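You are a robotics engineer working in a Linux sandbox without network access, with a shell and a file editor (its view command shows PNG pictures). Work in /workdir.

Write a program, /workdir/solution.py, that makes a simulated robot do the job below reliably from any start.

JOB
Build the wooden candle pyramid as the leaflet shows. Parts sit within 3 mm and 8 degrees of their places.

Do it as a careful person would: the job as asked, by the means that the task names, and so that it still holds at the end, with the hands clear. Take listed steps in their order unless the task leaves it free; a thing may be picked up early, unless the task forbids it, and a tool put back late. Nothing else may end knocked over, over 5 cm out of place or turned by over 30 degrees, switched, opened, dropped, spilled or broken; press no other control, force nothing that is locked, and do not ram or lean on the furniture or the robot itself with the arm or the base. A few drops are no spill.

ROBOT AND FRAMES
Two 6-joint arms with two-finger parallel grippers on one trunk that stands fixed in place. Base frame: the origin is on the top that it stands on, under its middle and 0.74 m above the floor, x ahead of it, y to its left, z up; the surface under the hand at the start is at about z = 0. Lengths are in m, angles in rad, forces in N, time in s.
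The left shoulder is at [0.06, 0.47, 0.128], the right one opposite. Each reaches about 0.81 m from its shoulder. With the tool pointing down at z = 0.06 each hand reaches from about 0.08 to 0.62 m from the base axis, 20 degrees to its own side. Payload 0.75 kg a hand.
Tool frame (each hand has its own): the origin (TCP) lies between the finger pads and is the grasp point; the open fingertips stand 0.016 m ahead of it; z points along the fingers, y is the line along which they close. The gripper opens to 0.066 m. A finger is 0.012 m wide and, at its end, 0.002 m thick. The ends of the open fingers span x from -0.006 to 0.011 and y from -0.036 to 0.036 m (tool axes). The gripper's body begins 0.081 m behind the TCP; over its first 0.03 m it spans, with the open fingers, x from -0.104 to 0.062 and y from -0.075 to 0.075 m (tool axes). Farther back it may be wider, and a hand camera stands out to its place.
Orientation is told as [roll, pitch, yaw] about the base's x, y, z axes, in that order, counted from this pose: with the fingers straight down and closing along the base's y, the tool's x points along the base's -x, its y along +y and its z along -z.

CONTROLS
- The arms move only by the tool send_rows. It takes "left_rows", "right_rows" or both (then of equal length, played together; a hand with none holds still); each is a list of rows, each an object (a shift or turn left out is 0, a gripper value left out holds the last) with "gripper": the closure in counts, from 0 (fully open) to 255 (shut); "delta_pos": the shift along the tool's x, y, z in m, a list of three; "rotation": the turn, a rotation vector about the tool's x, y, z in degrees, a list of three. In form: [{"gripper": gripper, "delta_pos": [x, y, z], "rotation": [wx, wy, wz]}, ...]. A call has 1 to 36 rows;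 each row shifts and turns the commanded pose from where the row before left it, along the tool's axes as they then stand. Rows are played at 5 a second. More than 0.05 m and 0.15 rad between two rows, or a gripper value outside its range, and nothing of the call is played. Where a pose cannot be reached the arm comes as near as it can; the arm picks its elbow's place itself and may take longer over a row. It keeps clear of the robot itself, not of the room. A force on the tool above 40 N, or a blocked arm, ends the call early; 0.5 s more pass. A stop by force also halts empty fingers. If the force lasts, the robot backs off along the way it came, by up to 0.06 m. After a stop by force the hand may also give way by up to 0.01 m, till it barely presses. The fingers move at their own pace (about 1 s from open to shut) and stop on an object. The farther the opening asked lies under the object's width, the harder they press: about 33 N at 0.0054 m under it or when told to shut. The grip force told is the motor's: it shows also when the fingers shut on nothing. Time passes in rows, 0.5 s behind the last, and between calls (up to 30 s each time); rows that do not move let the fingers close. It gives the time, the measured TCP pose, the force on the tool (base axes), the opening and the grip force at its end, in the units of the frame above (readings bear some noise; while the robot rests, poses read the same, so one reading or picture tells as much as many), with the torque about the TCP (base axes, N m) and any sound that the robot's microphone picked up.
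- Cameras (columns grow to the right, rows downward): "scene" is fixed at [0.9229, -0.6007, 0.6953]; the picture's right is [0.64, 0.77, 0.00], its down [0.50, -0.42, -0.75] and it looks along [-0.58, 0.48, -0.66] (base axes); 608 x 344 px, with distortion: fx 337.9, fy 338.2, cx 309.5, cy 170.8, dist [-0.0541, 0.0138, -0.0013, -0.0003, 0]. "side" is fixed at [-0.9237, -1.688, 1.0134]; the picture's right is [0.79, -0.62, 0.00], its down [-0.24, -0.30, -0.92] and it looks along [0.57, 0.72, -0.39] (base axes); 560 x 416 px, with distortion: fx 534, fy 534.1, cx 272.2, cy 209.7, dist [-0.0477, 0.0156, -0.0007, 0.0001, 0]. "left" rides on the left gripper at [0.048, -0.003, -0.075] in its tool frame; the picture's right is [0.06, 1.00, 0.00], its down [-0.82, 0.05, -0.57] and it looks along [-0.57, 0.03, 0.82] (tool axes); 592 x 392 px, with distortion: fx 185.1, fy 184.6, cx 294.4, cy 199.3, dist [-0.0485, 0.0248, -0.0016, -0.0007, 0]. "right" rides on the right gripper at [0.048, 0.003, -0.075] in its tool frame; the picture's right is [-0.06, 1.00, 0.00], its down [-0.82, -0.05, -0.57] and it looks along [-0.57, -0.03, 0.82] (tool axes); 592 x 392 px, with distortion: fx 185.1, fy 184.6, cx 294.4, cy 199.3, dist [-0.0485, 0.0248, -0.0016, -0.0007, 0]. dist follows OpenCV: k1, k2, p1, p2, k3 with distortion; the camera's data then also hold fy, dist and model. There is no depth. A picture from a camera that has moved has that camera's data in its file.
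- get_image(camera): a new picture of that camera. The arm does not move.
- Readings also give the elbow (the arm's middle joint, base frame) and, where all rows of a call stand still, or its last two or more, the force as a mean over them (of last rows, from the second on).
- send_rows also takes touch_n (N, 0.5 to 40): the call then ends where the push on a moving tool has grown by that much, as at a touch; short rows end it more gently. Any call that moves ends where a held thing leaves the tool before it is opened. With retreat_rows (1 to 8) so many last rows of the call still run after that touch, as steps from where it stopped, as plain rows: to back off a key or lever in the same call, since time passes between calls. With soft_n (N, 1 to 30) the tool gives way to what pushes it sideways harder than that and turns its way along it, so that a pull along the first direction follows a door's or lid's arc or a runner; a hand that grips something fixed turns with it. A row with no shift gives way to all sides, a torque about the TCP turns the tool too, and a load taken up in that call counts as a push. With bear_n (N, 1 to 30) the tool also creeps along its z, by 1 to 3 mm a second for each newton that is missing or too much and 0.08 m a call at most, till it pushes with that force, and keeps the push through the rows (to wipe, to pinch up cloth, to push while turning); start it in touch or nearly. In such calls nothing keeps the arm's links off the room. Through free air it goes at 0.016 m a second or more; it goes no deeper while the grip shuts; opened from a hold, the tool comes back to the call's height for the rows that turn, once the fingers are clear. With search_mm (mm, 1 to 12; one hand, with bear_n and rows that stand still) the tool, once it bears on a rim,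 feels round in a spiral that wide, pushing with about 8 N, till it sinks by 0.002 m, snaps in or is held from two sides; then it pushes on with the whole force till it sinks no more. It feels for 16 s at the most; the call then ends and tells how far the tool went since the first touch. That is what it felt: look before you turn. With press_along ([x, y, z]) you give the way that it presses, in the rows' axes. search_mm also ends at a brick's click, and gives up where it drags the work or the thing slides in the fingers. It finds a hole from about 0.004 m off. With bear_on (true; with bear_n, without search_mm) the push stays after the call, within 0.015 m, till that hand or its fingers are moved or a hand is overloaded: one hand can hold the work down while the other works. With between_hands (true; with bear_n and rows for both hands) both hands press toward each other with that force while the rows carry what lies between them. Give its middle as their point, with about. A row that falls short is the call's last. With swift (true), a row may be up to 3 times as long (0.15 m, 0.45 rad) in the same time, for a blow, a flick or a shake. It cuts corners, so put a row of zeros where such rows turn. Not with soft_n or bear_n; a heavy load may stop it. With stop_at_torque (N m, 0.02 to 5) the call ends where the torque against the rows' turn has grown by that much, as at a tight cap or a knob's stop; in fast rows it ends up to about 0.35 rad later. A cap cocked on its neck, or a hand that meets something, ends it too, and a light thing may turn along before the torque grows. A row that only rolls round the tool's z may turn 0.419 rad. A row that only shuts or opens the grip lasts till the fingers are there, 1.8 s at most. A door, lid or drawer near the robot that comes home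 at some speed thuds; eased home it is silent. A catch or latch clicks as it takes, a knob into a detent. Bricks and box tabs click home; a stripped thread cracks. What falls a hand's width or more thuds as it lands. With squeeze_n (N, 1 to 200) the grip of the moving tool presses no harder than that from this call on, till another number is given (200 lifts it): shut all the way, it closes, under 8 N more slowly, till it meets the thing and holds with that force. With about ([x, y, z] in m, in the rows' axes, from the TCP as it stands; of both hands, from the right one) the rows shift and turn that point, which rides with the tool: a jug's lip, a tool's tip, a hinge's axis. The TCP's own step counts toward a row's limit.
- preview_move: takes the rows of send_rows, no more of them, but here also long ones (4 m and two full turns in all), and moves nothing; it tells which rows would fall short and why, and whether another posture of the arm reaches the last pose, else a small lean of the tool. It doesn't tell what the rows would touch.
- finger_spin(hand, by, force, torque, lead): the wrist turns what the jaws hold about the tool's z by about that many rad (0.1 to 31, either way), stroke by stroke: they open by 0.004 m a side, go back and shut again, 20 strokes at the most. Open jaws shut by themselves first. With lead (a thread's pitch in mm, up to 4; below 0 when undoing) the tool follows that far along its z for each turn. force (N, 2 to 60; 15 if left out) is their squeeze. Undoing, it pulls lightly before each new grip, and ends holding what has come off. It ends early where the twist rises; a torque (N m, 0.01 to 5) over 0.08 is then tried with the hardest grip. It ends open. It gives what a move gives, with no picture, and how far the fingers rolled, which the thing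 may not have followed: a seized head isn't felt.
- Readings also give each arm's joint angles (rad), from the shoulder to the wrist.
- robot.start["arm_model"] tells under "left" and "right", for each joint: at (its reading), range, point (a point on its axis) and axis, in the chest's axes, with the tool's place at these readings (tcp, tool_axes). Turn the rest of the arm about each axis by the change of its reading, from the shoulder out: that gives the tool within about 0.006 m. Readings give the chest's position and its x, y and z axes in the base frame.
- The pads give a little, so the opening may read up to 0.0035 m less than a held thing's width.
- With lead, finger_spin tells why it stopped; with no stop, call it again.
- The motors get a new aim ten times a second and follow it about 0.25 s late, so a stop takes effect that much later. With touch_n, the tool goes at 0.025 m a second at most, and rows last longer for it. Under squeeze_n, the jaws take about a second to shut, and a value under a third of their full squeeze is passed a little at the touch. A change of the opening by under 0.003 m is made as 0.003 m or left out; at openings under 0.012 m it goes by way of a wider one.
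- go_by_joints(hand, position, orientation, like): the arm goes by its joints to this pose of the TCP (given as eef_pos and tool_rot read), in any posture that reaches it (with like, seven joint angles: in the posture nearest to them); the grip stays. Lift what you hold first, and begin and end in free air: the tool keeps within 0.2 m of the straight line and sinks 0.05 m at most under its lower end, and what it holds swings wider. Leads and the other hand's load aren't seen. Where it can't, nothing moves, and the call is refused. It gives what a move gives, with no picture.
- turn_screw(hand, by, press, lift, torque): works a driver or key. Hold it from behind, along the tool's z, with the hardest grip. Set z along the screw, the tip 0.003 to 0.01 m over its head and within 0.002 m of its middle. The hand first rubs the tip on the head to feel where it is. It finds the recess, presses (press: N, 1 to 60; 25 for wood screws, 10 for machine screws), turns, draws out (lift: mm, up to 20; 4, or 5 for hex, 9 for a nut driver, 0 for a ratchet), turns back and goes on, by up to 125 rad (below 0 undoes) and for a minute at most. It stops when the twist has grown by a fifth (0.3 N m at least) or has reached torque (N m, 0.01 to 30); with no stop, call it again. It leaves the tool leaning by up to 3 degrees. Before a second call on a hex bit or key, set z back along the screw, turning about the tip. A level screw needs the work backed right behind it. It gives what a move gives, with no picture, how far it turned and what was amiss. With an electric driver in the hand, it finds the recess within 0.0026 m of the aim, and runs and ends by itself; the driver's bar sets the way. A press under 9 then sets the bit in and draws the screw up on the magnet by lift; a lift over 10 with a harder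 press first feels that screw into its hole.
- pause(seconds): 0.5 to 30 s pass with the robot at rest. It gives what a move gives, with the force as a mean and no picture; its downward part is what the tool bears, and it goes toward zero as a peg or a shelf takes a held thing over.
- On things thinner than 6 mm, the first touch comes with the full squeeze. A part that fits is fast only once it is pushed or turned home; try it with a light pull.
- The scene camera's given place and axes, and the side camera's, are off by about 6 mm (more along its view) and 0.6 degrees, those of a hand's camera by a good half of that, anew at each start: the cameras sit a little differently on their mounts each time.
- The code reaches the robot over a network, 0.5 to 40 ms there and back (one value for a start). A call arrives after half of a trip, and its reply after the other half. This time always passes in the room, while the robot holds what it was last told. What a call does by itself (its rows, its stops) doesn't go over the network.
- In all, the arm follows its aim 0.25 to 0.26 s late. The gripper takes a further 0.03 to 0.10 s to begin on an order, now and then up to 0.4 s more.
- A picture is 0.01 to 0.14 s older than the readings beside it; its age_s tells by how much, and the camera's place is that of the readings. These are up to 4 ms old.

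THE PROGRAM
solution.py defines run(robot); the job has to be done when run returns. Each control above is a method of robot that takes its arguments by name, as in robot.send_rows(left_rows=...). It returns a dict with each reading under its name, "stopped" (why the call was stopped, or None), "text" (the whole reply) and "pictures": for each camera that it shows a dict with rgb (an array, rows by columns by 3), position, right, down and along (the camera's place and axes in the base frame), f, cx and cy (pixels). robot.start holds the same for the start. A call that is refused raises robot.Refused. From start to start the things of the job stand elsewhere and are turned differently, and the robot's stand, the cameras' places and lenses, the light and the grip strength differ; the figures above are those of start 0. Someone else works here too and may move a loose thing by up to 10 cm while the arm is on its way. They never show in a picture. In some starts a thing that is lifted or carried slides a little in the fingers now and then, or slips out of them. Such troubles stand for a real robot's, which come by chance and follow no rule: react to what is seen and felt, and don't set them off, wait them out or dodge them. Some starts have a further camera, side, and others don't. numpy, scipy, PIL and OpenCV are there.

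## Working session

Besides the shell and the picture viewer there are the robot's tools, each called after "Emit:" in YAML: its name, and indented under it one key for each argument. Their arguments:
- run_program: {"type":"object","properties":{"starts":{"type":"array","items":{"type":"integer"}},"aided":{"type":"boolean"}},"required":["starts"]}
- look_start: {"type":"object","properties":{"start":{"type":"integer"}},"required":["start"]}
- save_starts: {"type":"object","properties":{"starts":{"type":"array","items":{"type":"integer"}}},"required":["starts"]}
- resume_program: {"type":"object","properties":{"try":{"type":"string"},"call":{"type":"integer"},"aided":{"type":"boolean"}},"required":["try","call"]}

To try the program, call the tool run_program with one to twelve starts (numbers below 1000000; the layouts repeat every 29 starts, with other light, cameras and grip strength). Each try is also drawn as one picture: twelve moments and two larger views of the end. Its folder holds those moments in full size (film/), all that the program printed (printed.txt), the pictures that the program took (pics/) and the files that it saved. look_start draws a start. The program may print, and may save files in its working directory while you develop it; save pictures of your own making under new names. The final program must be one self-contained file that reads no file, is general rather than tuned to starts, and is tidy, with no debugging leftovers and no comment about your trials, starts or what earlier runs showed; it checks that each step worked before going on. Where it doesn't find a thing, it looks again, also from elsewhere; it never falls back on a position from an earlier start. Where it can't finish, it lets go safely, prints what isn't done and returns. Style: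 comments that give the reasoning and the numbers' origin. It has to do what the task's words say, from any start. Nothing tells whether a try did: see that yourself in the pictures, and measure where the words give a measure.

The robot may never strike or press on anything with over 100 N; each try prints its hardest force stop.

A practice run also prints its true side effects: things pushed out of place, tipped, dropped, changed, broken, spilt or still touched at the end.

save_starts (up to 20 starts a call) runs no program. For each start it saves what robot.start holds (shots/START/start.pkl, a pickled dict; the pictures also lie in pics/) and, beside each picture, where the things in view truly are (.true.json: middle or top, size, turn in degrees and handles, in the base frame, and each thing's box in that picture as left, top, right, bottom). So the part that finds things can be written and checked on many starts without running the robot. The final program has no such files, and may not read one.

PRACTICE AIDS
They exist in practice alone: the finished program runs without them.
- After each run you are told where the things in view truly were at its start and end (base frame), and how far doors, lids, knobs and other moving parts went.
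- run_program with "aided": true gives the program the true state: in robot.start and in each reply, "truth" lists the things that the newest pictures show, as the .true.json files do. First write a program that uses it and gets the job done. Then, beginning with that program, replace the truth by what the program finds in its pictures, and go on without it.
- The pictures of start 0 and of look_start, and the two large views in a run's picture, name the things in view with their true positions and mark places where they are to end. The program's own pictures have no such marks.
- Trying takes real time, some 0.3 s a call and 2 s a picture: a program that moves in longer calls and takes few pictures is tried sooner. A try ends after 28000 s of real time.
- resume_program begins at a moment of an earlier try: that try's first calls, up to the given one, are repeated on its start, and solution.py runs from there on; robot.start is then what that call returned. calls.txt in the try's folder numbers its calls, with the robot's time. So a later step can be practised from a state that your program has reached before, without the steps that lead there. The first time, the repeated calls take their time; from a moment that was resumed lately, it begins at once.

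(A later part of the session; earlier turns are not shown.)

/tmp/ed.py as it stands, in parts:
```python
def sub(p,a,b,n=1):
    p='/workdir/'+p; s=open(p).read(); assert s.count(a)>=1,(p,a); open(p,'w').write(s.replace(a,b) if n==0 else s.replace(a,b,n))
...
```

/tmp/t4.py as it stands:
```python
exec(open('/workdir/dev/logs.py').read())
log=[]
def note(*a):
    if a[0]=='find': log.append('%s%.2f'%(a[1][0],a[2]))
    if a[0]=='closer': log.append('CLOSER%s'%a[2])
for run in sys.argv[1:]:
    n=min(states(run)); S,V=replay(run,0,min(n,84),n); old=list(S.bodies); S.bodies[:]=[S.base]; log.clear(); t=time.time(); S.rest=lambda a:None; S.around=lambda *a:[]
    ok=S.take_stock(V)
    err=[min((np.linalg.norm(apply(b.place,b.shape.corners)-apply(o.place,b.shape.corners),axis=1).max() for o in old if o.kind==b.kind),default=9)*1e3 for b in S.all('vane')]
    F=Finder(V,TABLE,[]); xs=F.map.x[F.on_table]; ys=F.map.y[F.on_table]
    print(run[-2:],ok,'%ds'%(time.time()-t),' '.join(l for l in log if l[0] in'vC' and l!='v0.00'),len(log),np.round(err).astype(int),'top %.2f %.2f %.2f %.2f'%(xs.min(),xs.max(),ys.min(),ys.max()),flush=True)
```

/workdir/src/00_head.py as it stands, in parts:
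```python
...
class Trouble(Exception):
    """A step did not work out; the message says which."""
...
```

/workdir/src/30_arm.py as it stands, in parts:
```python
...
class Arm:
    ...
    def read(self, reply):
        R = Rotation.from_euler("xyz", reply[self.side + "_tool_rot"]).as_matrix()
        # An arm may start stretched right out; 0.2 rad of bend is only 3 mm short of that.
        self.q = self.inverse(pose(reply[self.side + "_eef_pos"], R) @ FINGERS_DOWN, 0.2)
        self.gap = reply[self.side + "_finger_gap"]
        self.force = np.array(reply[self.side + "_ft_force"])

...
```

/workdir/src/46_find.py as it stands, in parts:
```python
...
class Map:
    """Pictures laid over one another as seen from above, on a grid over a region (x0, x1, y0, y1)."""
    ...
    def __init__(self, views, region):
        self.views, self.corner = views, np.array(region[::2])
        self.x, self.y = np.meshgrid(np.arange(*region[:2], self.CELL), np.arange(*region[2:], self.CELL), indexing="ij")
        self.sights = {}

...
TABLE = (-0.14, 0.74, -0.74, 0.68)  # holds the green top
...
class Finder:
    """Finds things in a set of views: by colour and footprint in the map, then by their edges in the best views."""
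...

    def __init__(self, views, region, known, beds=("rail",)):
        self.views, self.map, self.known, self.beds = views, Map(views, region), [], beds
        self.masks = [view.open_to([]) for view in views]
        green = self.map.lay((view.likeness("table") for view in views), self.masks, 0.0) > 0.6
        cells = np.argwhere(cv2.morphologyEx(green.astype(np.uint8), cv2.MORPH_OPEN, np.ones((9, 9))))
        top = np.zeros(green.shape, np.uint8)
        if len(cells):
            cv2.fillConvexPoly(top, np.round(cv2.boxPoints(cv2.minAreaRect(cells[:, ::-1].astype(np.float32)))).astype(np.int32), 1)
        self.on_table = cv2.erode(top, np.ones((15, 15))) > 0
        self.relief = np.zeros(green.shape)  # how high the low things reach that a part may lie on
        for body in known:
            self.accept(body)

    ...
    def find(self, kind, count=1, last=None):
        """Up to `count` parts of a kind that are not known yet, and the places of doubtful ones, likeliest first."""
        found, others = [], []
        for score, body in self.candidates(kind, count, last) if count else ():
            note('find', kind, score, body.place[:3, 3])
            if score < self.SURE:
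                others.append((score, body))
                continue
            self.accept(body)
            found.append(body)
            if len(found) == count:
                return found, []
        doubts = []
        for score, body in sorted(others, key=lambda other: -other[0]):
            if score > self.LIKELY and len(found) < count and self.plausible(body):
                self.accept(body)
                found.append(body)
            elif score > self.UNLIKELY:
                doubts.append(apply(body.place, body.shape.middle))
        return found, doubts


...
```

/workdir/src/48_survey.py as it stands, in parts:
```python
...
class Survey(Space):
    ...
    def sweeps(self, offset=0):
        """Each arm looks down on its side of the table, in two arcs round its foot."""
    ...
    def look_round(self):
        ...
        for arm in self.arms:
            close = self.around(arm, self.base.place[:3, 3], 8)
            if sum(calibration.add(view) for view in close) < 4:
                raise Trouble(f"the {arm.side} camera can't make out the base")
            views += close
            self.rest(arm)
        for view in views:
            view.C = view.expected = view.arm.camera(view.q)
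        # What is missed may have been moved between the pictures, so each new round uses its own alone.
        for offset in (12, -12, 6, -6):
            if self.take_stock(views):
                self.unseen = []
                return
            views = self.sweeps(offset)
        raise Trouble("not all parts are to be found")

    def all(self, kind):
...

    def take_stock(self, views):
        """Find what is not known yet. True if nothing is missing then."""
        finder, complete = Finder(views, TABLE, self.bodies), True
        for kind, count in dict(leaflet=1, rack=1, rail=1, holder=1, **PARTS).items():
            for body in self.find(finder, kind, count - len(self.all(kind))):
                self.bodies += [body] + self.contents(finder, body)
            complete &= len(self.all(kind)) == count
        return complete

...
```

```bash
cd /workdir && cat /tmp/ed.py; cat src/70_job.py; cat dev/rec.py | head -120; cat cfg mk
```

```text
def sub(p,a,b,n=1):
    p='/workdir/'+p; s=open(p).read(); assert s.count(a)>=1,(p,a); open(p,'w').write(s.replace(a,b) if n==0 else s.replace(a,b,n))
def between(p,a,b,new):
    p='/workdir/'+p; s=open(p).read(); i=s.index(a); j=s.index(b,i) if b else len(s); open(p,'w').write(s[:i]+new+s[j:])
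def app(p,t): open('/workdir/'+p,'a').write(t)


# ---------------------------------------------------------------------------- the job

STEPS = [["turntable"], FIGURES, ["pillar"], ["candle"], ["yoke"], ["hub"], ["vane"], ["star"]]  # the leaflet's order


def bearing(T, point):
    """The direction of a point about the z axis of the pose T."""
    return np.arctan2(*apply(inv(T), point)[..., 1::-1].T)


class Job(Fitter):
    def seats(self, kind):
        """The free seats for parts of a kind. Heights and depths (mm) are those of the parts' solids."""
        base, (turntable,), (hub,) = self.base, self.all("turntable"), self.all("hub")

        def free(T):
            return all(np.linalg.norm(T[:3, 3] - body.own[:3, 3]) > 8 * MM for body in self.all(kind) if body.seated)

        if kind == "turntable":  # with a ring toward the figures' arm, so that it gets at all three
            toward = bearing(base.place, self.nearest(self.all("bell")[0]).shoulder)
            return [Seat(base, shift(z=18.1 * MM) @ turn(2, toward + np.add.outer([0, 120, 240], [-8, 0, 8]) * DEG), 7.5)]
        if kind in FIGURES:
            return [Seat(turntable, shift(*RINGS[FIGURES.index(kind)] * MM, 16.2 * MM) @ BEARINGS, 5.8)]
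        if kind == "pillar":
            return [Seat(base, T @ BEARINGS, 12.8) for T in filter(free, shift(*SOCKETS.T * MM, 18.2 * MM))]
        if kind == "candle":
            return [Seat(base, T @ BEARINGS, 11) for T in filter(free, shift(*CUPS.T * MM, 19 * MM))]
        if kind == "yoke":  # first over the spindle, then over the pillars' pegs
            return [Seat(base, shift(z=124.1 * MM) @ turn(2, np.arange(3) * 120 * DEG), 44, 14)]
        if kind == "hub":
            return [Seat(turntable, shift(z=134 * MM) @ BEARINGS, 16)]
        if kind == "vane":
            return [Seat(hub, list(filter(free, BEARINGS[::4] @ shift(21 * MM, 0, 38 * MM))), 18)]
        return [Seat(hub, shift(z=38.1 * MM) @ BEARINGS[::4], 10)]

    def nearest(self, body):
        return min(self.arms, key=lambda arm: np.linalg.norm(arm.shoulder - body.place[:3, 3]))

    def loose(self):
        """The parts of the leaflet's first step that isn't done."""
        steps = ([body for body in self.bodies if body.kind in kinds and not body.seated] for kinds in STEPS)
        return next(filter(None, steps), [])

    def take_next(self, loose):
        """Pick one of the loose parts. Returns it with the seats that it is meant for."""
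        # Far seats first, since the hand reaches over the near ones; parts that lie on others first, too.
        pairs = [(body, seat) for body in loose for seat in self.seats(body.kind)]
        pairs.sort(key=lambda pair: (-round(np.linalg.norm(self.nearest(pair[0]).shoulder - (pair[1].parent.place @ pair[1].poses[0])[:3, 3]), 3)
                                     * (pair[0].kind != "vane"), -round(apply(pair[0].place, pair[0].shape.middle)[2], 2)))
        for body, seat in pairs:
            way = self.choose(body, seat)
            if way:
                self.turn_wheel(seat.parent, way[3])
                self.pick(body, *way[:3])
                return body, [seat]
        for body in loose:  # no grasp is known to lead to a seat, so the part may have to be laid down anew
            way = self.any_grasp(body)
            if way:
                self.pick(body, *way)
                return body, self.seats(body.kind)
        raise Lost(loose[0])

    def step(self):
        """Bring one more part into its place, or else get nearer to that."""
        loose = self.loose()
        for arm in self.arms:
            if arm.held and (arm.held not in loose or len(arm.failures) > 2):
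                self.put_down(arm)
        for body in loose:
            if body.kind == "vane" and body.parent:
                return self.push_home(body, *self.seats("vane"))
        held = [(body, self.seats(body.kind)) for body in loose if body.holder]
        body, seats = held[0] if held else self.take_next(loose)
        if any(self.insert(body, seat) for seat in seats):
            return
        for seat in seats:
            if self.hand_over(body, seat):
                self.insert(body, seat)
                return
        self.put_down(body.holder, seats[0])

    def seek(self, body):
        """Find a thing again that was moved or has fallen; what it stands in may have gone with it."""
        root = body.chain[-1]
        centre = apply(body.place, body.shape.middle) * [1, 1, 0.5 * bool(body.parent)]
        top = max(b.shape.radius * 2 if b is root else apply(b.place, b.shape.corners)[:, 2].max() for b in self.bodies if root in b.chain)
        top = min(top, 0.16 if root is not self.base else 0.25)
        for arm in self.arms:
            self.clear(arm, body)
        arms = self.free_arms(centre)
        self.unseen = [drum(centre, 200, top)]
        try:
            views = self.around(arms[0], centre, 6, (0.22 + top / 2, 0.32 + top / 2))
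            gone = next((link for link in body.chain[::-1] if not self.confirm(views, link)), None)
            body.excused = gone is None
            if gone and not self.dropped_in(gone, views):
                self.relocate(gone, views, arms, centre)
        finally:
            self.unseen = []

    def clear(self, arm, lost):
        """Take an arm to its rest, whatever the lost body's last pose."""
        self.bodies.remove(lost)
        try:
            self.rest(arm)
        finally:
            self.bodies.append(lost)

    def dropped_in(self, body, views):
        """Whether a part that fell just above a seat of its own has landed in it."""
        if body not in self.loose():
            return False
        before, last = (body.own, body.parent), body.place
        for seat in self.seats(body.kind):
            for T in seat.poses if body.kind in KEYED else seat.poses[:1]:
                if np.linalg.norm((seat.parent.place @ T - last)[:2, 3]) < 20 * MM:
                    body.own, body.parent = T, seat.parent
                    if self.confirm(views, body) and self.sits(body, T):
                        return True
        body.own, body.parent = before
        return False

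    def relocate(self, body, views, arms, centre):
        """Search round the body's last place first, with more and more pictures, then all over the table."""
        body.attach()
        body.seated = False
        known = [b for b in self.bodies if body not in b.chain]
        beds = [kind for kind in ("rail", "rack", "holder", "base", "turntable") if COLOURS[kind] != COLOURS[body.kind]]
        region = surroundings(centre)
        for attempt in range(4):
            if attempt == 1:
                self.rest(arms[-1].other)
                views += self.around(arms[-1], centre, 6)
            elif attempt:
                views, region = views + self.sweeps(RANDOM.uniform(-12, 12)), TABLE
            for view in views:
                view.bodies = known
            for found in self.find(Finder(views, region, known, beds), body.kind, last=body.own):
                note("found", body, attempt, found.place[:3, 3], found.place[2, :3])
                period = PERIOD.get(body.kind, 360) * DEG
                turns = np.round((heading(body.own) - heading(found.own)) / period) * (len(known) < len(self.bodies) - 1)
                body.own = found.own @ turn(2, turns * period)
                return
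        raise Trouble(f"the {body.kind} is not to be found")

    def inspect(self):
        """Look the pyramid over from both sides. True unless a vane or the star has worked loose."""
        views, seated = [], [body for body in self.bodies if body.seated]
        for arm in self.arms:
            self.rest(arm.other)
            some = self.around(arm, self.base.place[:3, 3] + [0, 0, 0.12], 3, (0.24, 0.34), (15, 60))
            self.audit(some, 0.5, seated)
            views += some
        homes = {body: shift(*body.own[:2, 3], 38 * MM) @ turn(2, heading(body.own)) for body in seated if body.kind in ("vane", "star")}
        free = {body: spread(np.eye(4), (0.4, 0.4, 2), 2) if body in homes else play(body) for body in [self.base] + seated}
        memory, results = Memory(free, views), []
        for height in (0, 4 * MM):  # a fit keeps to the nearest edges, so it starts from both guesses
            for body, home in homes.items():
                body.own = home @ shift(z=height)
            found = fit(views, free)
            results.append([(found[body][0] - 0.05 * bool(height), found[body][1], change(home, body.own)) for body, home in homes.items()])
            memory.restore()
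        for (body, home), guesses in zip(homes.items(), zip(*results)):
            note("inspect", *("%.1f/%.2f" % (miss[2] * 1e3, share) for share, count, miss in guesses))
            _, count, miss = max(guesses, key=lambda guess: guess[0])
            if count > 30 and astray(body, miss):
                body.own, body.seated = home @ motion(miss), False
        return all(body.seated for body in seated)

    def build(self):
        """Work through the leaflet. Each part gets up to ten goes, whatever comes between."""
        lost, goes, most = None, 0, 0
        while goes < 10:
            done = sum(body.seated for body in self.bodies)
            if done > most:
                most, goes = done, 0
                for arm in self.arms:
                    arm.failures.clear()
                checkpoint(self, done)
            goes += 1
            try:
                if lost:
                    self.seek(lost)
                    lost = None
                loose = self.loose()
                if not loose:
                    if self.inspect():
                        return
                elif loose[0].kind != "star" or goes > 1 or self.inspect():  # the star would be in the way of a vane
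                    self.step()
            except SETBACKS as trouble:
                note("TROUBLE", trouble if isinstance(trouble, Trouble) else traceback.format_exc()[-400:].replace("\n", " "))
                if isinstance(trouble, Lost) and not trouble.body.holder:
                    lost = trouble.body
        raise Trouble("ten goes brought no progress")

    def finish(self):
        """Let go of everything and take the hands clear."""
        for task in (self.put_down, self.rest):
            for arm in self.arms:
                if arm.held or task == self.rest:
                    try:
                        task(arm)
                    except SETBACKS as trouble:
                        print(f"Could not clear the {arm.side} hand: {trouble}.")


def run(robot):
    job = Job(robot)
    try:
        job.survey()
        job.build()
        print("The pyramid is built.")
    except SETBACKS as trouble:
        missing = [body.kind for body in job.bodies if any(body.kind in kinds for kinds in STEPS) and not body.seated]
        print(f"Stopped: {trouble}. Not in place: {', '.join(missing) or 'all parts' * (not job.base)}.")
    finally:
        job.finish()


# ---- dev overlay: recorder, notes, state
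import pickle, time, traceback, sys
np.set_printoptions(precision=2, suppress=True, linewidth=220)
NOTES = []; REC = [None]
def fmt(x):
    if isinstance(x, (float, np.floating)): return '%.3g' % x
    if isinstance(x, np.ndarray): return '[' + ' '.join(('%.3f' if np.abs(x).max() < 0.75 and x.size == 3 else '%.1f') % v for v in x.ravel().astype(float)) + ']'
    if isinstance(x, Body): return x.kind
    return str(x)
def note(*a):
    if a[0] == 'TROUBLE' and REC[0] and REC[0].S:
        pickle.dump(get_state(REC[0].S), open('trouble_%d.pkl' % REC[0].n, 'wb'))
    with open('notes.txt', 'a') as f: f.write('%3d %4.0f ' % (REC[0].n if REC[0] else 0, time.process_time()) + ' '.join(map(fmt, a)) + '\n')
class Rec:
    def __init__(s, robot, n=0):
        s.r = robot; s.start = robot.start; s.Refused = robot.Refused; s.log = []; s.n = n; s.truth = robot.start.get('truth'); s.t0 = time.time(); REC[0] = s; s.S = None; s.tp = s.tm = 0
    def __getattr__(s, name):
        def call(**kw):
            s.n += 1; t = time.time()
            if t - s.t0 > LIMIT[1]: note('TIMEOUT'); raise Done()
            rep = getattr(s.r, name)(**kw)
            if name == 'get_image': s.tp += time.time() - t
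            else: s.tm += time.time() - t; s.last = rep
            if rep.get('truth'): s.truth = rep['truth']
            if rep.get('stopped'): note('STOPPED', rep['stopped'])
            elif name != 'get_image' and ('out of reach' in rep['text'] or 'would meet' in rep['text']): note('SHORT', [l for l in rep['text'].split('\n') if 'reach' in l])
            if 'thud' in rep.get('text', '') or 'click' in rep.get('text', ''): note('SOUND', rep['text'][-200:])
            s.log.append(dict(n=s.n, name=name, kw=kw, rep={k: ({c: {a: b for a, b in p.items() if a != 'rgb'} for c, p in v.items()} if k == 'pictures' else v) for k, v in rep.items()}))
            return rep
        return call
    def save(s, **extra):
        pickle.dump(dict(start=s.start, log=s.log, **extra), open('log.pkl', 'wb'))
def get_state(S):
    B = S.bodies
    return dict(n=REC[0].n if REC[0] else 0, start={k: v for k, v in S.robot.start.items()},
        bodies=[(b.kind, b.own, B.index(b.parent) if b.parent else None, S.arms.index(b.holder) if b.holder else None, {k: v for k, v in vars(b).items() if k not in ('kind', 'own', 'parent', 'holder', 'shape')}) for b in B],
        arms=[{k: v for k, v in vars(a).items() if k not in ('robot', 'held', 'other')} for a in S.arms],
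        extra={k: v for k, v in vars(S).items() if k not in ('robot', 'arms', 'bodies', 'base', 'unseen')})
def set_state(S, st):
    S.bodies[:] = [Body(k, T) for k, T, *_ in st['bodies']]
    for a, d in zip(S.arms, st['arms']): vars(a).update(d); a.held = None
    for b, (k, T, p, h, d) in zip(S.bodies, st['bodies']):
        vars(b).update(d)
        if p is not None: b.parent = S.bodies[p]
        if h is not None: b.holder = S.arms[h]; S.arms[h].held = b
    S.base = S.all('base')[0]; vars(S).update(st.get('extra', {}))
def checkpoint(S, name):
    st = get_state(S); pickle.dump(st, open('state_%d.pkl' % st['n'], 'wb')); note('CHECKPOINT', name)
    if name >= LIMIT[0]: raise Done()
class Done(BaseException): pass
LIMIT = [99, 3300]
#!/bin/bash
# cfg try call steps [overlay]
cd /workdir; echo "{\"try\": \"$1\", \"call\": $2, \"steps\": $3}" > dev/cfg.json; ./mk dev/dbg.py dev/rec.py dev/hooks.py ${4:-dev/x8.py}; python3 -c "import solution"
#!/bin/bash
cd /workdir; cat src/*.py "$@" > solution.py
```

```bash
cd /workdir && cat > /tmp/e.py <<'E'
exec(open('/tmp/ed.py').read())
sub('src/46_find.py','''    def __init__(self, views, region, known, beds=("rail",)):
        self.views, self.map, self.known, self.beds = views, Map(views, region), [], beds
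''','''    def __init__(self, views, region, known, beds=("rail",), slack=0.0):
        self.views, self.map, self.known, self.beds, self.slack = views, Map(views, region), [], beds, slack
''')
sub('src/46_find.py','if score > self.LIKELY and len(found)','if score > self.LIKELY - self.slack and len(found)')
sub('src/48_survey.py','''        # What is missed may have been moved between the pictures, so each new round uses its own alone.
        for offset in (12, -12, 6, -6):
            if self.take_stock(views):
                self.unseen = []
                return
            views = self.sweeps(offset)
        raise Trouble("not all parts are to be found")
''','''        # What is missed may have been moved between the pictures, so each new round uses its own alone.
        # Or glare may weaken its match, so each is content with a little less.
        for k, offset in enumerate((0, 12, -12, 6)):
            if self.take_stock(Finder(self.sweeps(offset) if k else views, TABLE, self.bodies, slack=0.06 * k)):
                self.unseen = []
                return
        raise Trouble("not all parts are to be found")
''')
sub('src/48_survey.py','''    def take_stock(self, views):
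        """Find what is not known yet. True if nothing is missing then."""
        finder, complete = Finder(views, TABLE, self.bodies), True
''','''    def take_stock(self, finder):
        """Find what is not known yet. True if nothing is missing then."""
        complete = True
''')
sub('src/70_job.py','Finder(views, region, known, beds), body.kind','Finder(views, region, known, beds, 0.12 * (attempt == 3)), body.kind')
E
python /tmp/e.py; grep -n "take_stock" -r src dev /tmp/t4.py | cut -c1-170; ./cfg x 0 99; ./rep 034 400 | head -1; cat src/40_space.py src/50_grasp.py
```

```text
src/48_survey.py:121:            if self.take_stock(Finder(self.sweeps(offset) if k else views, TABLE, self.bodies, slack=0.06 * k)):
src/48_survey.py:129:    def take_stock(self, finder):
/tmp/t4.py:8:    ok=S.take_stock(V)
start118 S83 turL snoL [158 turntable LOST] <found turntable 0 [0.343 0.093 0.025]>v turL snoL(139) ..11.. vanR @731:TURN-90l @750:TURN-13.7l vanR(79) ..3.. vanR> vanR>v vanL [1042 vane LOST] @1056:TURN30l vanLv vanL>(164) staL BUILT
# ---------------------------------------------------------------------------- keeping clear

def spheres():
    """Spheres (centre, radius) on one finger and on the rest of the hand, finest at the fingertip."""
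    finger = FINGERS[1][1].surface
    tip = finger[:, 2] > -12 * MM
    fine, coarse, palm = thinned(finger[tip], 4.5 * MM), thinned(finger[~tip], 13 * MM), thinned(PALM.surface, 26 * MM)
    return (np.vstack([np.c_[fine, np.zeros(len(fine))], np.c_[coarse, np.full(len(coarse), 2 * MM)]]),
            np.c_[palm, np.full(len(palm), 6 * MM)])


FINGER_SPHERES, PALM_SPHERES = spheres()
AMPLE = 30 * MM  # clearances are not told apart beyond this


def hand_spheres(gap):
    finger = FINGER_SPHERES + [0, min(gap, WIDEST) / 2, 0, 0]
    return np.vstack([finger, finger * [1, -1, 1, 1], PALM_SPHERES])


def ease(Q):
    """A cost for postures: it grows toward the joints' limits and is infinite out of reach."""
    margin = np.minimum(Q - LOWEST, HIGHEST - Q)
    return np.nan_to_num((0.1 / (margin + 0.1)).sum(-1) + 0.1 * np.abs(Q[..., 3]) + 0.05 * np.abs(Q[..., 5]), nan=np.inf)


def least_distance(points, radii, solids, table=True):
    """For each set of spheres (first axis), how near it comes to the solids or the table."""
    best = np.minimum((points[..., 2] - radii).min(1), AMPLE) if table else np.full(len(points), AMPLE)
    low, high = points.min(1) - radii.max() - AMPLE, points.max(1) + radii.max() + AMPLE
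    for shape, T in solids:
        box = apply(T, shape.corners)
        sets = np.flatnonzero(((low < box.max(0)) & (high > box.min(0))).all(1) & (best > 0))
        if len(sets):
            P = apply(inv(T), points[sets].reshape(-1, 3)).reshape(len(sets), -1, 3)
            beyond = np.maximum(shape.corners[0] - P, P - shape.corners[-1]).max(2) - radii
            i, j = np.nonzero(beyond < best[sets, None])
            np.minimum.at(best, sets[i], np.maximum(shape.distance(P[i, j]), beyond[i, j] + radii[j]) - radii[j])
    return best


class Field:
    """A distance function as a table over a box (its lowest and highest corner), AMPLE beyond."""

    CELL = 2 * MM

    def __init__(self, distance, low, high):
        self.low = low - AMPLE - self.CELL
        grid = np.stack(np.meshgrid(*map(np.arange, self.low, high + AMPLE + 2 * self.CELL, [self.CELL] * 3), indexing="ij"), -1)
        self.table = np.array([distance(slab.reshape(-1, 3)).reshape(slab.shape[:2]) for slab in grid], np.float32)

    def __call__(self, P):
        cell = np.clip(((P - self.low) / self.CELL + 0.5).astype(np.int32), 0, np.array(self.table.shape) - 1)
        return self.table[cell[..., 0], cell[..., 1], cell[..., 2]]


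PALM_FIELD = Field(PALM.distance, *PALM.corners[[0, -1]])
SHANK_FIELD = Field(lambda P: np.maximum(FINGERS[1][1].distance(P), P[:, 2] + 12 * MM), *FINGERS[1][1].corners[[0, -1]])
SLIM = {SHAPES[kind]: thinned(SHAPES[kind].skin, 7 * MM) for kind in FALLEN}


def slim_distance(H, gap, solids):
    """The parts are slim enough to pass between the spheres, so their points are measured against the hand too."""
    best, middle = np.full(len(H), AMPLE), (H @ shift(z=-0.11))[:, :3, 3]
    for shape, T in solids:
        if shape in SLIM:
            near = np.flatnonzero(np.linalg.norm(middle - apply(T, shape.middle), axis=1) < 0.135 + AMPLE + shape.radius)
            if len(near):
                P = apply(inv(H[near]) @ T, SLIM[shape])
                best[near] = np.minimum(best[near], PALM_FIELD(P).min(1) - MM)
                P[..., 1] = np.abs(P[..., 1]) - min(gap, WIDEST) / 2
                best[near] = np.minimum(best[near], SHANK_FIELD(P).min(1) - MM)
    return best


class Space:
    """The two arms among the things on the table."""

    def __init__(self, robot):
        self.robot = robot
        self.arms = [Arm(robot, "left"), Arm(robot, "right")]
        self.arms[1].other, self.arms[0].other = self.arms
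        self.bodies = []
        self.unseen = []  # solids that stand for whatever has not been looked at yet

    def solids(self, arm, skip=()):
        """What is in the arm's way; skip may name bodies and the other arm."""
        other = arm.other
        return (BARRIERS + self.unseen + ([] if other in skip else other.solids())
                + [(b.shape, b.place) for b in self.bodies if b.holder is not arm and b not in skip and b.holder not in skip])

    @staticmethod
    def room(H, gap, solids, table=True):
        """Clearance of a hand at work, where the fingertips need only a third of what the rest needs."""
        shape = hand_spheres(gap)
        tips = shape[:, 3] == 0
        return np.min([3 * least_distance(apply(H, shape[tips, :3]), shape[tips, 3], solids, table),
                       least_distance(apply(H, shape[~tips, :3]), shape[~tips, 3], solids, table), slim_distance(H, gap, solids)], 0)

    @staticmethod
    def elbow_room(arm, Q, solids):
        """Clearance of the forearm, which is 40 mm in radius."""
        elbow, wrist, _ = (T[:, None, :3, 3] for T in arm.frames(Q + arm.zeros))
        return np.minimum(least_distance(elbow + np.linspace(0, 1, 9)[:, None] * (wrist - elbow), np.full(9, 40 * MM), solids), outreach(Q))

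    def clearance(self, arm, Q, gap=None):
        """How near the arm, or what it holds, comes to anything at each of the joint vectors Q."""
        gap = arm.gap if gap is None else gap
        shape, H, solids = hand_spheres(gap), arm.hand(Q), self.solids(arm)
        best = np.min([slim_distance(H, gap, solids), least_distance(apply(H, shape[:, :3]), shape[:, 3], solids),
                       self.elbow_room(arm, Q, solids)], 0)
        if arm.held:  # the barriers are for the hand alone
            skin = SLIM[arm.held.shape]
            best = np.minimum(best, least_distance(apply(H @ arm.held.own, skin), np.zeros(len(skin)), FIXTURES + solids[len(BARRIERS):]))
        return best

    def route(self, arm, goal, gap=None, margin=15 * MM):
        """Joint stops from where the arm is to the goal, or None. The margin allows for the arm's lag; it
        shrinks toward ends that lie closer to something themselves."""
        start = arm.q
        ends = arm.hand(np.array([start, goal]))[:, :3, 3]
        room = self.clearance(arm, np.array([start, goal]), gap)
        room -= 0.3 * np.abs(room) + 0.5 * MM

        def length(a, b):
            T = arm.tool(np.linspace(a, b, 5))
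            steps = change(T[:-1], T[1:])
            return np.linalg.norm(steps[:, :3], axis=1).sum() + 0.12 * np.linalg.norm(steps[:, 3:], axis=1).sum()

        def free(a, b):
            Q = np.linspace(a, b, 2 + int(length(a, b) / 0.012))
            away = np.linalg.norm(arm.hand(Q)[:, None, :3, 3] - ends, axis=2)
            need = np.minimum((room + 0.2 * away).min(1), margin)
            return all((self.clearance(arm, Q[k::4], gap) > need[k::4]).all() for k in (2, 0, 1, 3) if len(Q[k::4]))

        def exits(q):
            """The joints themselves and those reached from them by rising or drawing back, nearest first."""
            H, found = arm.hand(q), [q]
            for far in (0.05, 0.1, 0.16, 0.24):
                inward = unit((arm.shoulder - H[:3, 3]) * [1, 1, 0])
                ways = np.array([UP, -H[:3, 2], unit(UP + inward), inward, *unit(UP + RANDOM.normal(size=(2, 3)))])
                found += [p for p in arm.joints(pose(far * ways) @ H) if np.isfinite(p).all() and free(q, p)]
            return found

        if free(start, goal):
            return [goal]
        outs, ins = exits(start), exits(goal)
        pairs = sorted(((a, b) for a in outs for b in ins), key=lambda p: length(start, p[0]) + length(*p) + length(p[1], goal))
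        ways = [[a, b] for a, b in pairs[1:25]]
        for a, b in pairs[:60:2]:  # by way of a folded posture, high above everything
            middle = (a + b) / 2
            middle[1:3] = RANDOM.uniform([-0.9, 0.9], [-0.1, 1.7])
            ways.append([a, middle, b])
        for way in ways + [[a, np.r_[a[0], -0.55, 1.5, a[3:]], np.r_[b[0], -0.55, 1.5, b[3:]], b] for a, b in pairs[::5]]:
            if all(free(a, b) for a, b in zip(way, way[1:])):
                return [q for q in way if q is not start and q is not goal] + [goal]
        # In a tight spot, trees of random steps grow from both ends until they meet.
        trees = [[start, q] for q in outs], [[goal, q] for q in ins]
        for tree, other in (trees, trees[::-1]) * 250:
            way = tree[RANDOM.integers(len(tree))]
            q = np.clip(way[-1] + RANDOM.normal(size=6) * 0.4 * 0.05 ** RANDOM.random(), LOWEST + 0.02, HIGHEST - 0.02)
            if free(way[-1], q):
                tree.append(way + [q])
                rest = min(other, key=lambda way: np.linalg.norm(way[-1] - q))
                if free(q, rest[-1]):
                    way = (tree[-1] + rest[::-1])[::1 if tree is trees[0] else -1]
                    for a in way:  # cut out the detours
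                        k = next(k for k, b in enumerate(way) if b is a)
                        del way[k + 1:next((j for j in range(len(way) - 1, k + 1, -1) if free(a, way[j])), k + 1)]
                    return way[1:]
        return None

    def travel(self, arm, goal, gap=None):
        """Go to these joints, opening or closing empty fingers to `gap` on the way. False if no way is free."""
        routes = (self.route(arm, goal, None if gap is None else max(gap, arm.gap), margin * MM) for margin in (15, 10, 7))
        stops = next(filter(None, routes), None) if np.isfinite(goal).all() else None
        if stops is None:
            return False
        arm.swing(stops, grip=None if gap is None else counts(gap))
        return True

    def look(self, arm):
        picture = self.robot.get_image(camera=arm.side)["pictures"][arm.side]
        return View(arm, arm.q, self.bodies, picture)


# ---------------------------------------------------------------------------- choosing grasps

PAD = shift(3.5 * MM, 0, 11 * MM)  # the middle of a pad in the fingers' frame; its tip is 6.5 mm on and 10 mm wide
BEARINGS = turn(2, np.arange(0, 360, 15) * DEG)
OPEN, LET_GO = 11 * MM, 8 * MM  # how much wider than a part the fingers are before they take it, and after
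TILTS, ANY_TILT = range(-30, 61, 10), range(-70, 131, 10)
# Where round parts are held: their width there, the height above which the fingertips stay (mm), and a cost.
# A part may slide by some millimetres on the way, so the shallow hold on the hub's collar comes last.
ROUND = dict(turntable=[(8.1, 105, 0), (8.1, 128, 0)], tree=[(23.6, 9, 0)], snowman=[(23.2, 12, 0)], bell=[(18.9, 20, 0)],
             pillar=[(15.8, 66, 0), (15.8, 94, 0)], candle=[(13.4, 38, 0), (13.4, 48, 0.1), (13.4, 16, 0.8)], hub=[(16, 39.3, 2.5)])
TURNS = np.array(sorted(range(-150, 181, 30), key=abs)) * DEG  # by which a wheel may bring a seat nearer
TWISTS = np.array([0, 15, -15, 30, -30, 42, -42]) * DEG  # by which the closing fingers may turn the star in its holder
BOTH_WAYS = turn(2, np.array([0, np.pi]))


def opening(body, width):
    """The gap with which the fingers come at a part; the star may stand askew between them."""
    return width + (30 * MM if body.kind == "star" and body.spins else OPEN)


def pinches(frames, floor, tilts):
    """A part's poses in fingers that close along the frames' y, tilted by these degrees with the camera on the
    lower side. The cost prefers 25 degrees, from where the camera sees under the part."""
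    frames = np.reshape(frames, (-1, 4, 4))
    t = np.repeat(np.array(tilts) * DEG, len(frames))
    height = shift(z=floor * MM + 6.5 * MM * np.cos(t) + 5 * MM * np.abs(np.sin(t)))
    return PAD @ turn(1, t) @ inv(np.tile(frames, (len(tilts), 1, 1)) @ height @ FINGERS_DOWN), 0.012 * np.abs(t / DEG - 25)


def flat_pinches(places):
    """A part's poses in fingers that close along the z of these frames, from all sides."""
    G = PAD @ inv((np.reshape(places, (-1, 1, 4, 4)) @ BEARINGS @ turn(0, np.pi / 2)).reshape(-1, 1, 4, 4) @ BOTH_WAYS)
    return G.reshape(-1, 4, 4), np.zeros(G.size // 16)


def grasps(kind, fallen=False):
    """All grasps of a part: its poses in the fingers, its widths there, their costs, and which serve to put it in."""
    sets = []

    def add(pinched, width, extra=0.0, final=True, shallower=0.0):
        G, cost = pinched
        sets.append((shift(z=shallower * MM) @ G, np.full(len(G), width * MM), cost + extra, np.full(len(G), final)))

    for width, floor, extra in ROUND.get(kind, ()):
        add(pinches(BEARINGS, floor, ANY_TILT if fallen else TILTS), width, extra)
        if fallen and kind != "hub":  # close to the table, only the pads' ends get at it
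            add(pinches(BEARINGS, floor, ANY_TILT), width, extra + 0.3, shallower=3.5)
    if kind == "hub":
        # Its disc leaves the open fingers 2 mm a side. Well tilted, they slide past it and can't lift it by chance.
        add(pinches(BEARINGS, 18.5, (40, 50, 60)), 62, -1.2)
        if fallen:
            add(pinches(BEARINGS, 18.5, range(70, 291, 15)), 62, final=False)
            add(pinches(BEARINGS @ turn(0, np.pi), -14, ANY_TILT), 31.6, final=False)
            add(flat_pinches(BEARINGS[::2] @ shift(24 * MM, 0, 27 * MM)), 22, final=False)
    elif kind == "yoke":
        for out, extra in ((30, 0), (39, 0.3)):  # nearer its middle, its weight turns it less in the fingers
            arms = turn(2, np.arange(3) * 120 * DEG)[:, None] @ shift(out * MM) @ BOTH_WAYS
            add(pinches(arms, 1.8, TILTS), 21.8, extra)
    elif kind == "star":
        add(pinches(BOTH_WAYS, 23, TILTS), 6.6)
        if fallen:
            add(pinches(BEARINGS[::6], 2, range(70, 111, 10)), 7.4, final=False, shallower=4.3)
    elif kind == "vane":
        for floor, extra in ((1.8, 0), (3.6, 0.4)):
            add(pinches(shift(9 * MM) @ BOTH_WAYS, floor, TILTS), 7.7, extra)
        # One that lies is taken by its blade, or else by its bar or peg, and has to change hands.
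        for out, shallower, extra in ((52, 0, 0.3), (52, 8, 0.9), (64, 0, 0), (64, 8, 0.3), (74, 4, 0.3), (74, 14, 1.0)):
            add(flat_pinches(shift(out * MM, 0, 8.1 * MM) @ turn(0, 28.5 * DEG)), 2.6, extra, False, shallower)
        for frame, width in ((shift(17 * MM, 0, 7 * MM), 14), (shift(z=-9 * MM) @ turn(1, np.pi / 2), 10),
                             (shift(14 * MM, 0, 7 * MM) @ turn(0, np.pi / 2), 7.7)):
            for shallower in (0, 3, 5):
                add(flat_pinches(frame), width, 1.5 + 0.2 * shallower, False, shallower)
    return [np.concatenate(column) for column in zip(*sets)]


class Seat:
    """Where a part goes: its possible poses on a parent, and the heights above them (mm) at which it has to
    find a hole or a pin."""

    def __init__(self, parent, poses, *mouths):
        self.parent, self.poses, self.mouths = parent, np.reshape(poses, (-1, 4, 4)), np.array(mouths) * MM
        self.depth = self.mouths[0]


class Planner(Survey):
    def costs(self, arm, H, gap, lift, solids, carried=None):
        """The cost of working at each hand pose H, infinite where it can't be done. The hand must also get
        45 mm back along its fingers, and up by `lift`, where it need not clear what it carries."""
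        flat = H.reshape(-1, 4, 4)
        _, first, back = np.unique(np.round(flat[:, :3].reshape(-1, 12) + 1e-4, 3), axis=0, return_index=True, return_inverse=True)
        flat = flat[first]
        Q = arm.joints(np.array([flat @ shift(z=-d * MM) for d in (0, 12, 26, 45)] + [shift(z=lift * s) @ flat for s in (0.5, 1)]))
        cost, room = ease(Q).max(0), np.full(len(flat), AMPLE)
        for k, joints in enumerate(Q):
            alive = np.isfinite(cost) & (room > 2 * MM)
            if alive.any():
                near = solids + ([(carried.shape, carried.place)] if carried and k < 4 else [])
                room[alive] = np.min([room[alive], self.room(arm.hand(joints[alive]), gap, near), self.elbow_room(arm, joints[alive], solids)], 0)
        for failure in arm.failures:
            cost += 1.5 * np.exp(-((change(failure, flat) / ([0.05] * 3 + [0.5] * 3)) ** 2).sum(1))
        return np.where(room > 2 * MM, cost + 6 * MM / np.maximum(room, MM), np.inf)[back.ravel()].reshape(H.shape[:-2])

    def pick_costs(self, arm, body, G, widths):
        solids, cost = self.solids(arm, (body, arm.other)), np.full(len(G), np.inf)
        for width in np.unique(widths):
            some = widths == width
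            cost[some] = self.costs(arm, body.place @ inv(G[some]), opening(body, width), 40 * MM, solids, body)
        return cost

    def seat_costs(self, arm, body, seat, G, width):
        """For each grasp and each pose of the seat."""
        H = seat.parent.place @ seat.poses @ inv(G)[:, None]
        return self.costs(arm, H, width + LET_GO, seat.depth + 20 * MM, self.solids(arm, (body, arm.other)))

    def turned_costs(self, arm, body, seat, G, width):
        """For each grasp the least cost of putting the part in, and the turn that the seat's wheel needs for it."""
        wheel, start, costs = seat.parent, seat.parent.own, []
        angles = TURNS if body.kind in FIGURES + ["vane"] else TURNS[:1]
        for angle in angles:
            wheel.own = start @ turn(2, angle)
            costs.append(self.seat_costs(arm, body, seat, G, width).min(1) + (1 + 0.25 * abs(angle)) * bool(angle))
        wheel.own = start
        return np.min(costs, 0), angles[np.argmin(costs, 0)]

    def onward(self, arm, body, seat):
        """All grasps of the part, their widths, the costs of putting it in with each, and the wheel's turns for that."""
        G, widths, cost, final = grasps(body.kind, lean(body.place) > 0.5 and not body.holder)
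        there, angles = np.full(len(G), np.inf), np.zeros(len(G))
        for width in np.unique(widths[final]):
            some = final & (widths == width)
            there[some], angles[some] = self.turned_costs(arm, body, seat, G[some], width)
        return G, widths, cost + there, angles

    def any_grasp(self, body):
        """A way to get hold of a part where no square grasp will do, as (arm, pose in the fingers, width), or None.
        The fingers come at it askew, and it turns as they shut."""
        G, widths, cost, _ = grasps(body.kind, lean(body.place) > 0.5)
        for degrees in (0.1, 5, 10, 16):
            some = RANDOM.integers(len(G), size=5000)
            skew = RANDOM.uniform(-1.7, 1.7, (len(some), 6)) * [1.5 * MM, 0.7 * MM, 0.4 * MM, degrees * DEG, 5 * DEG, degrees * DEG / 2]
            skewed = PAD @ motion(skew) @ inv(PAD) @ G[some]
            total = np.array([self.pick_costs(arm, body, skewed, widths[some]) for arm in self.arms]) + cost[some] + 3 * np.abs(skew[:, 3])
            if np.isfinite(total).sum() > 5 or np.isfinite(total).any() and degrees > 10:
                side, k = np.unravel_index(total.argmin(), total.shape)
                return self.arms[side], skewed[k], widths[some[k]]
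        return None

    def choose(self, body, seat):
        """The best way to pick a part for a seat, as (arm, pose in the fingers, width, the wheel's turn), or None.
        It changes hands on the way only if it must."""
        G, widths, own, _ = grasps(body.kind, lean(body.place) > 0.5)
        twists = TWISTS if body.spins and not body.seated else TWISTS[:1]
        twisted = {arm: np.array([self.pick_costs(arm, body, G @ turn(2, a), widths) + abs(a) for a in twists]) for arm in self.arms}
        picks = {arm: twisted[arm].min(0) for arm in self.arms}
        if not np.isfinite(list(picks.values())).any():
            return None
        onward = {arm: self.onward(arm, body, seat) for arm in self.arms}
        for direct in (True, False):
            ways = sorted((cost, k, arm.side) for arm in self.arms if direct or np.isfinite(onward[arm.other][2]).any()
                          for k, cost in enumerate(picks[arm] + (onward[arm][2] if direct else own)) if np.isfinite(cost))
            for _, k, side in ways[:12] + ways[12::1 + len(ways) // 25]:
                arm = self.arms[side == "right"]
                angles = [onward[arm][3][k]] if direct else [m[3] for m in self.meetings(arm, body, G[k], widths[k], onward[arm.other])]
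                if angles:
                    return arm, G[k] @ turn(2, twists[twisted[arm][:, k].argmin()]), widths[k], angles[0]
        return None

    def meetings(self, giver, body, held, width, onward):
        """Where a part, held like this, can pass to the other hand: the giver's joints, the taker's grasp, its
        width, and the wheel's turn that goes with it."""
        taker, (G, widths, cost, angles) = giver.other, onward
        fit = np.flatnonzero(np.isfinite(cost))
        if not len(fit):
            return []
        # In the part's frame: the taker has to get in past the giver's fingers, and these out past the taker's.
        solids = [(shape, inv(held) @ shift(z=-back * MM) @ shift(y=s * min(width + LET_GO, WIDEST) / 2))
                  for s, shape in FINGERS + [(0, PALM)] for back in (0, 20, 45)]
        room = np.zeros(len(fit))
        for same in np.unique(widths[fit]):
            some = widths[fit] == same
            room[some] = np.min([self.room(inv(G[fit[some]]) @ shift(z=-back * MM), same + OPEN, solids, False) for back in (0, 20, 45)], 0)
        cost = cost[fit] + np.where(room > 4 * MM, 12 * MM / np.maximum(room, MM), np.inf)
        fit, cost = (x[np.argsort(cost)[:min(24, np.isfinite(cost).sum())]] for x in (fit, cost))
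        if not len(fit):
            return []
        n = 4000
        spot = RANDOM.uniform([0.1, -0.3, 0.1], [0.5, 0.3, 0.36], (n, 3))
        bearing = np.arctan2(*(spot - giver.shoulder).T[1::-1]) + RANDOM.normal(0, 0.6, n)
        H = pose(spot) @ turn(2, bearing) @ turn(1, -RANDOM.uniform(0, 1.3, n)) @ FINGERS_DOWN @ turn(2, RANDOM.uniform(-2.5, 2.5, n))
        own = np.maximum(ease(giver.joints(H)), ease(giver.joints(H @ shift(z=-45 * MM))))
        H, own = H[np.isfinite(own)], own[np.isfinite(own)]
        T = (H @ held)[:, None] @ inv(G[fit])
        # A part that drops here should fall on the bare table, and not far.
        over = np.min([np.hypot(*(H[:, :2, 3] - apply(b.place, b.shape.middle[None])[0, :2]).T) - b.shape.radius
                       for b in self.bodies if b is not body and b.kind not in ("leaflet", "rail")], 0)
        total = (cost + np.maximum(ease(taker.joints(T)), ease(taker.joints(T @ shift(z=-45 * MM))))
                 + (own + 2 * H[:, 2, 3] + 8 * np.clip(0.05 - over, 0, 0.1))[:, None])
        found, solids = [], self.solids(giver, (body, taker))
        for i, k in zip(*np.unravel_index(np.argsort(total, None)[:300], total.shape)):
            if np.isfinite(total[i, k]) and len(found) < 3 and all(
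                    self.room(P @ shift(z=-np.array([0, 45 * MM])), 0.04, solids).min() > 20 * MM for P in (H[i], T[i, k])):
                if least_distance(apply(H[i] @ held, body.shape.skin)[None], np.zeros(len(body.shape.skin)), solids)[0] > 25 * MM:
                    found.append((giver.joints(H[i]), G[fit[k]], widths[fit[k]], angles[fit[k]]))
        return found

    def sharpness(self, view, bodies, centre, reach):
        """How well a view would pin down each body's place (a 3 x 3 matrix), by its edges near the centre.
        Along the line of sight it is not trusted."""
        result, along = [], unit(centre - view.C[:3, 3])
        for body, (points, _, normal, _, weight) in zip(bodies, view.edges(bodies)):
            P = apply(view.seen(body), points)
            g = normal * view.f / P[:, 2:]
            g = np.c_[g, -(g * P[:, :2]).sum(1) / P[:, 2]] @ view.C[:3, :3].T @ (np.eye(3) - np.outer(along, along))
            near = np.exp(-((apply(view.C, P) - centre) ** 2).sum(1) / reach ** 2)
            result.append(g.T @ (g * (weight * near)[:, None]) + np.eye(3) / (3 * MM) ** 2)
        return np.array(result)

    def go_and_see(self, arm, bodies, centre, reach, distance, partner=None, near=None):
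        """Take the arm to where its view of the bodies adds most to the partner view's, preferring joints close
        to `near`. False if there is no such place."""
        other = arm.other
        known = self.sharpness(partner, bodies, centre, reach) if partner else 0
        Q = arm.joints(aimed(centre, distance, (12, 80), 4000) @ inv(arm.eye))
        effort = 0.1 * ease(Q) + 0.06 * np.abs(Q - (arm.q if near is None else near)).max(1)
        some = np.flatnonzero(np.isfinite(effort))[:260]
        some = some[self.clearance(arm, Q[some]) > 16 * MM][:50]
        cost = [np.log(np.trace(np.linalg.inv(known + self.sharpness(View(arm, q, self.bodies), bodies, centre, reach)),
                                axis1=1, axis2=2).sum()) / 2 for q in Q[some]] + effort[some]
        return any(self.travel(arm, Q[k]) for k in some[np.argsort(cost)[:5]])
```

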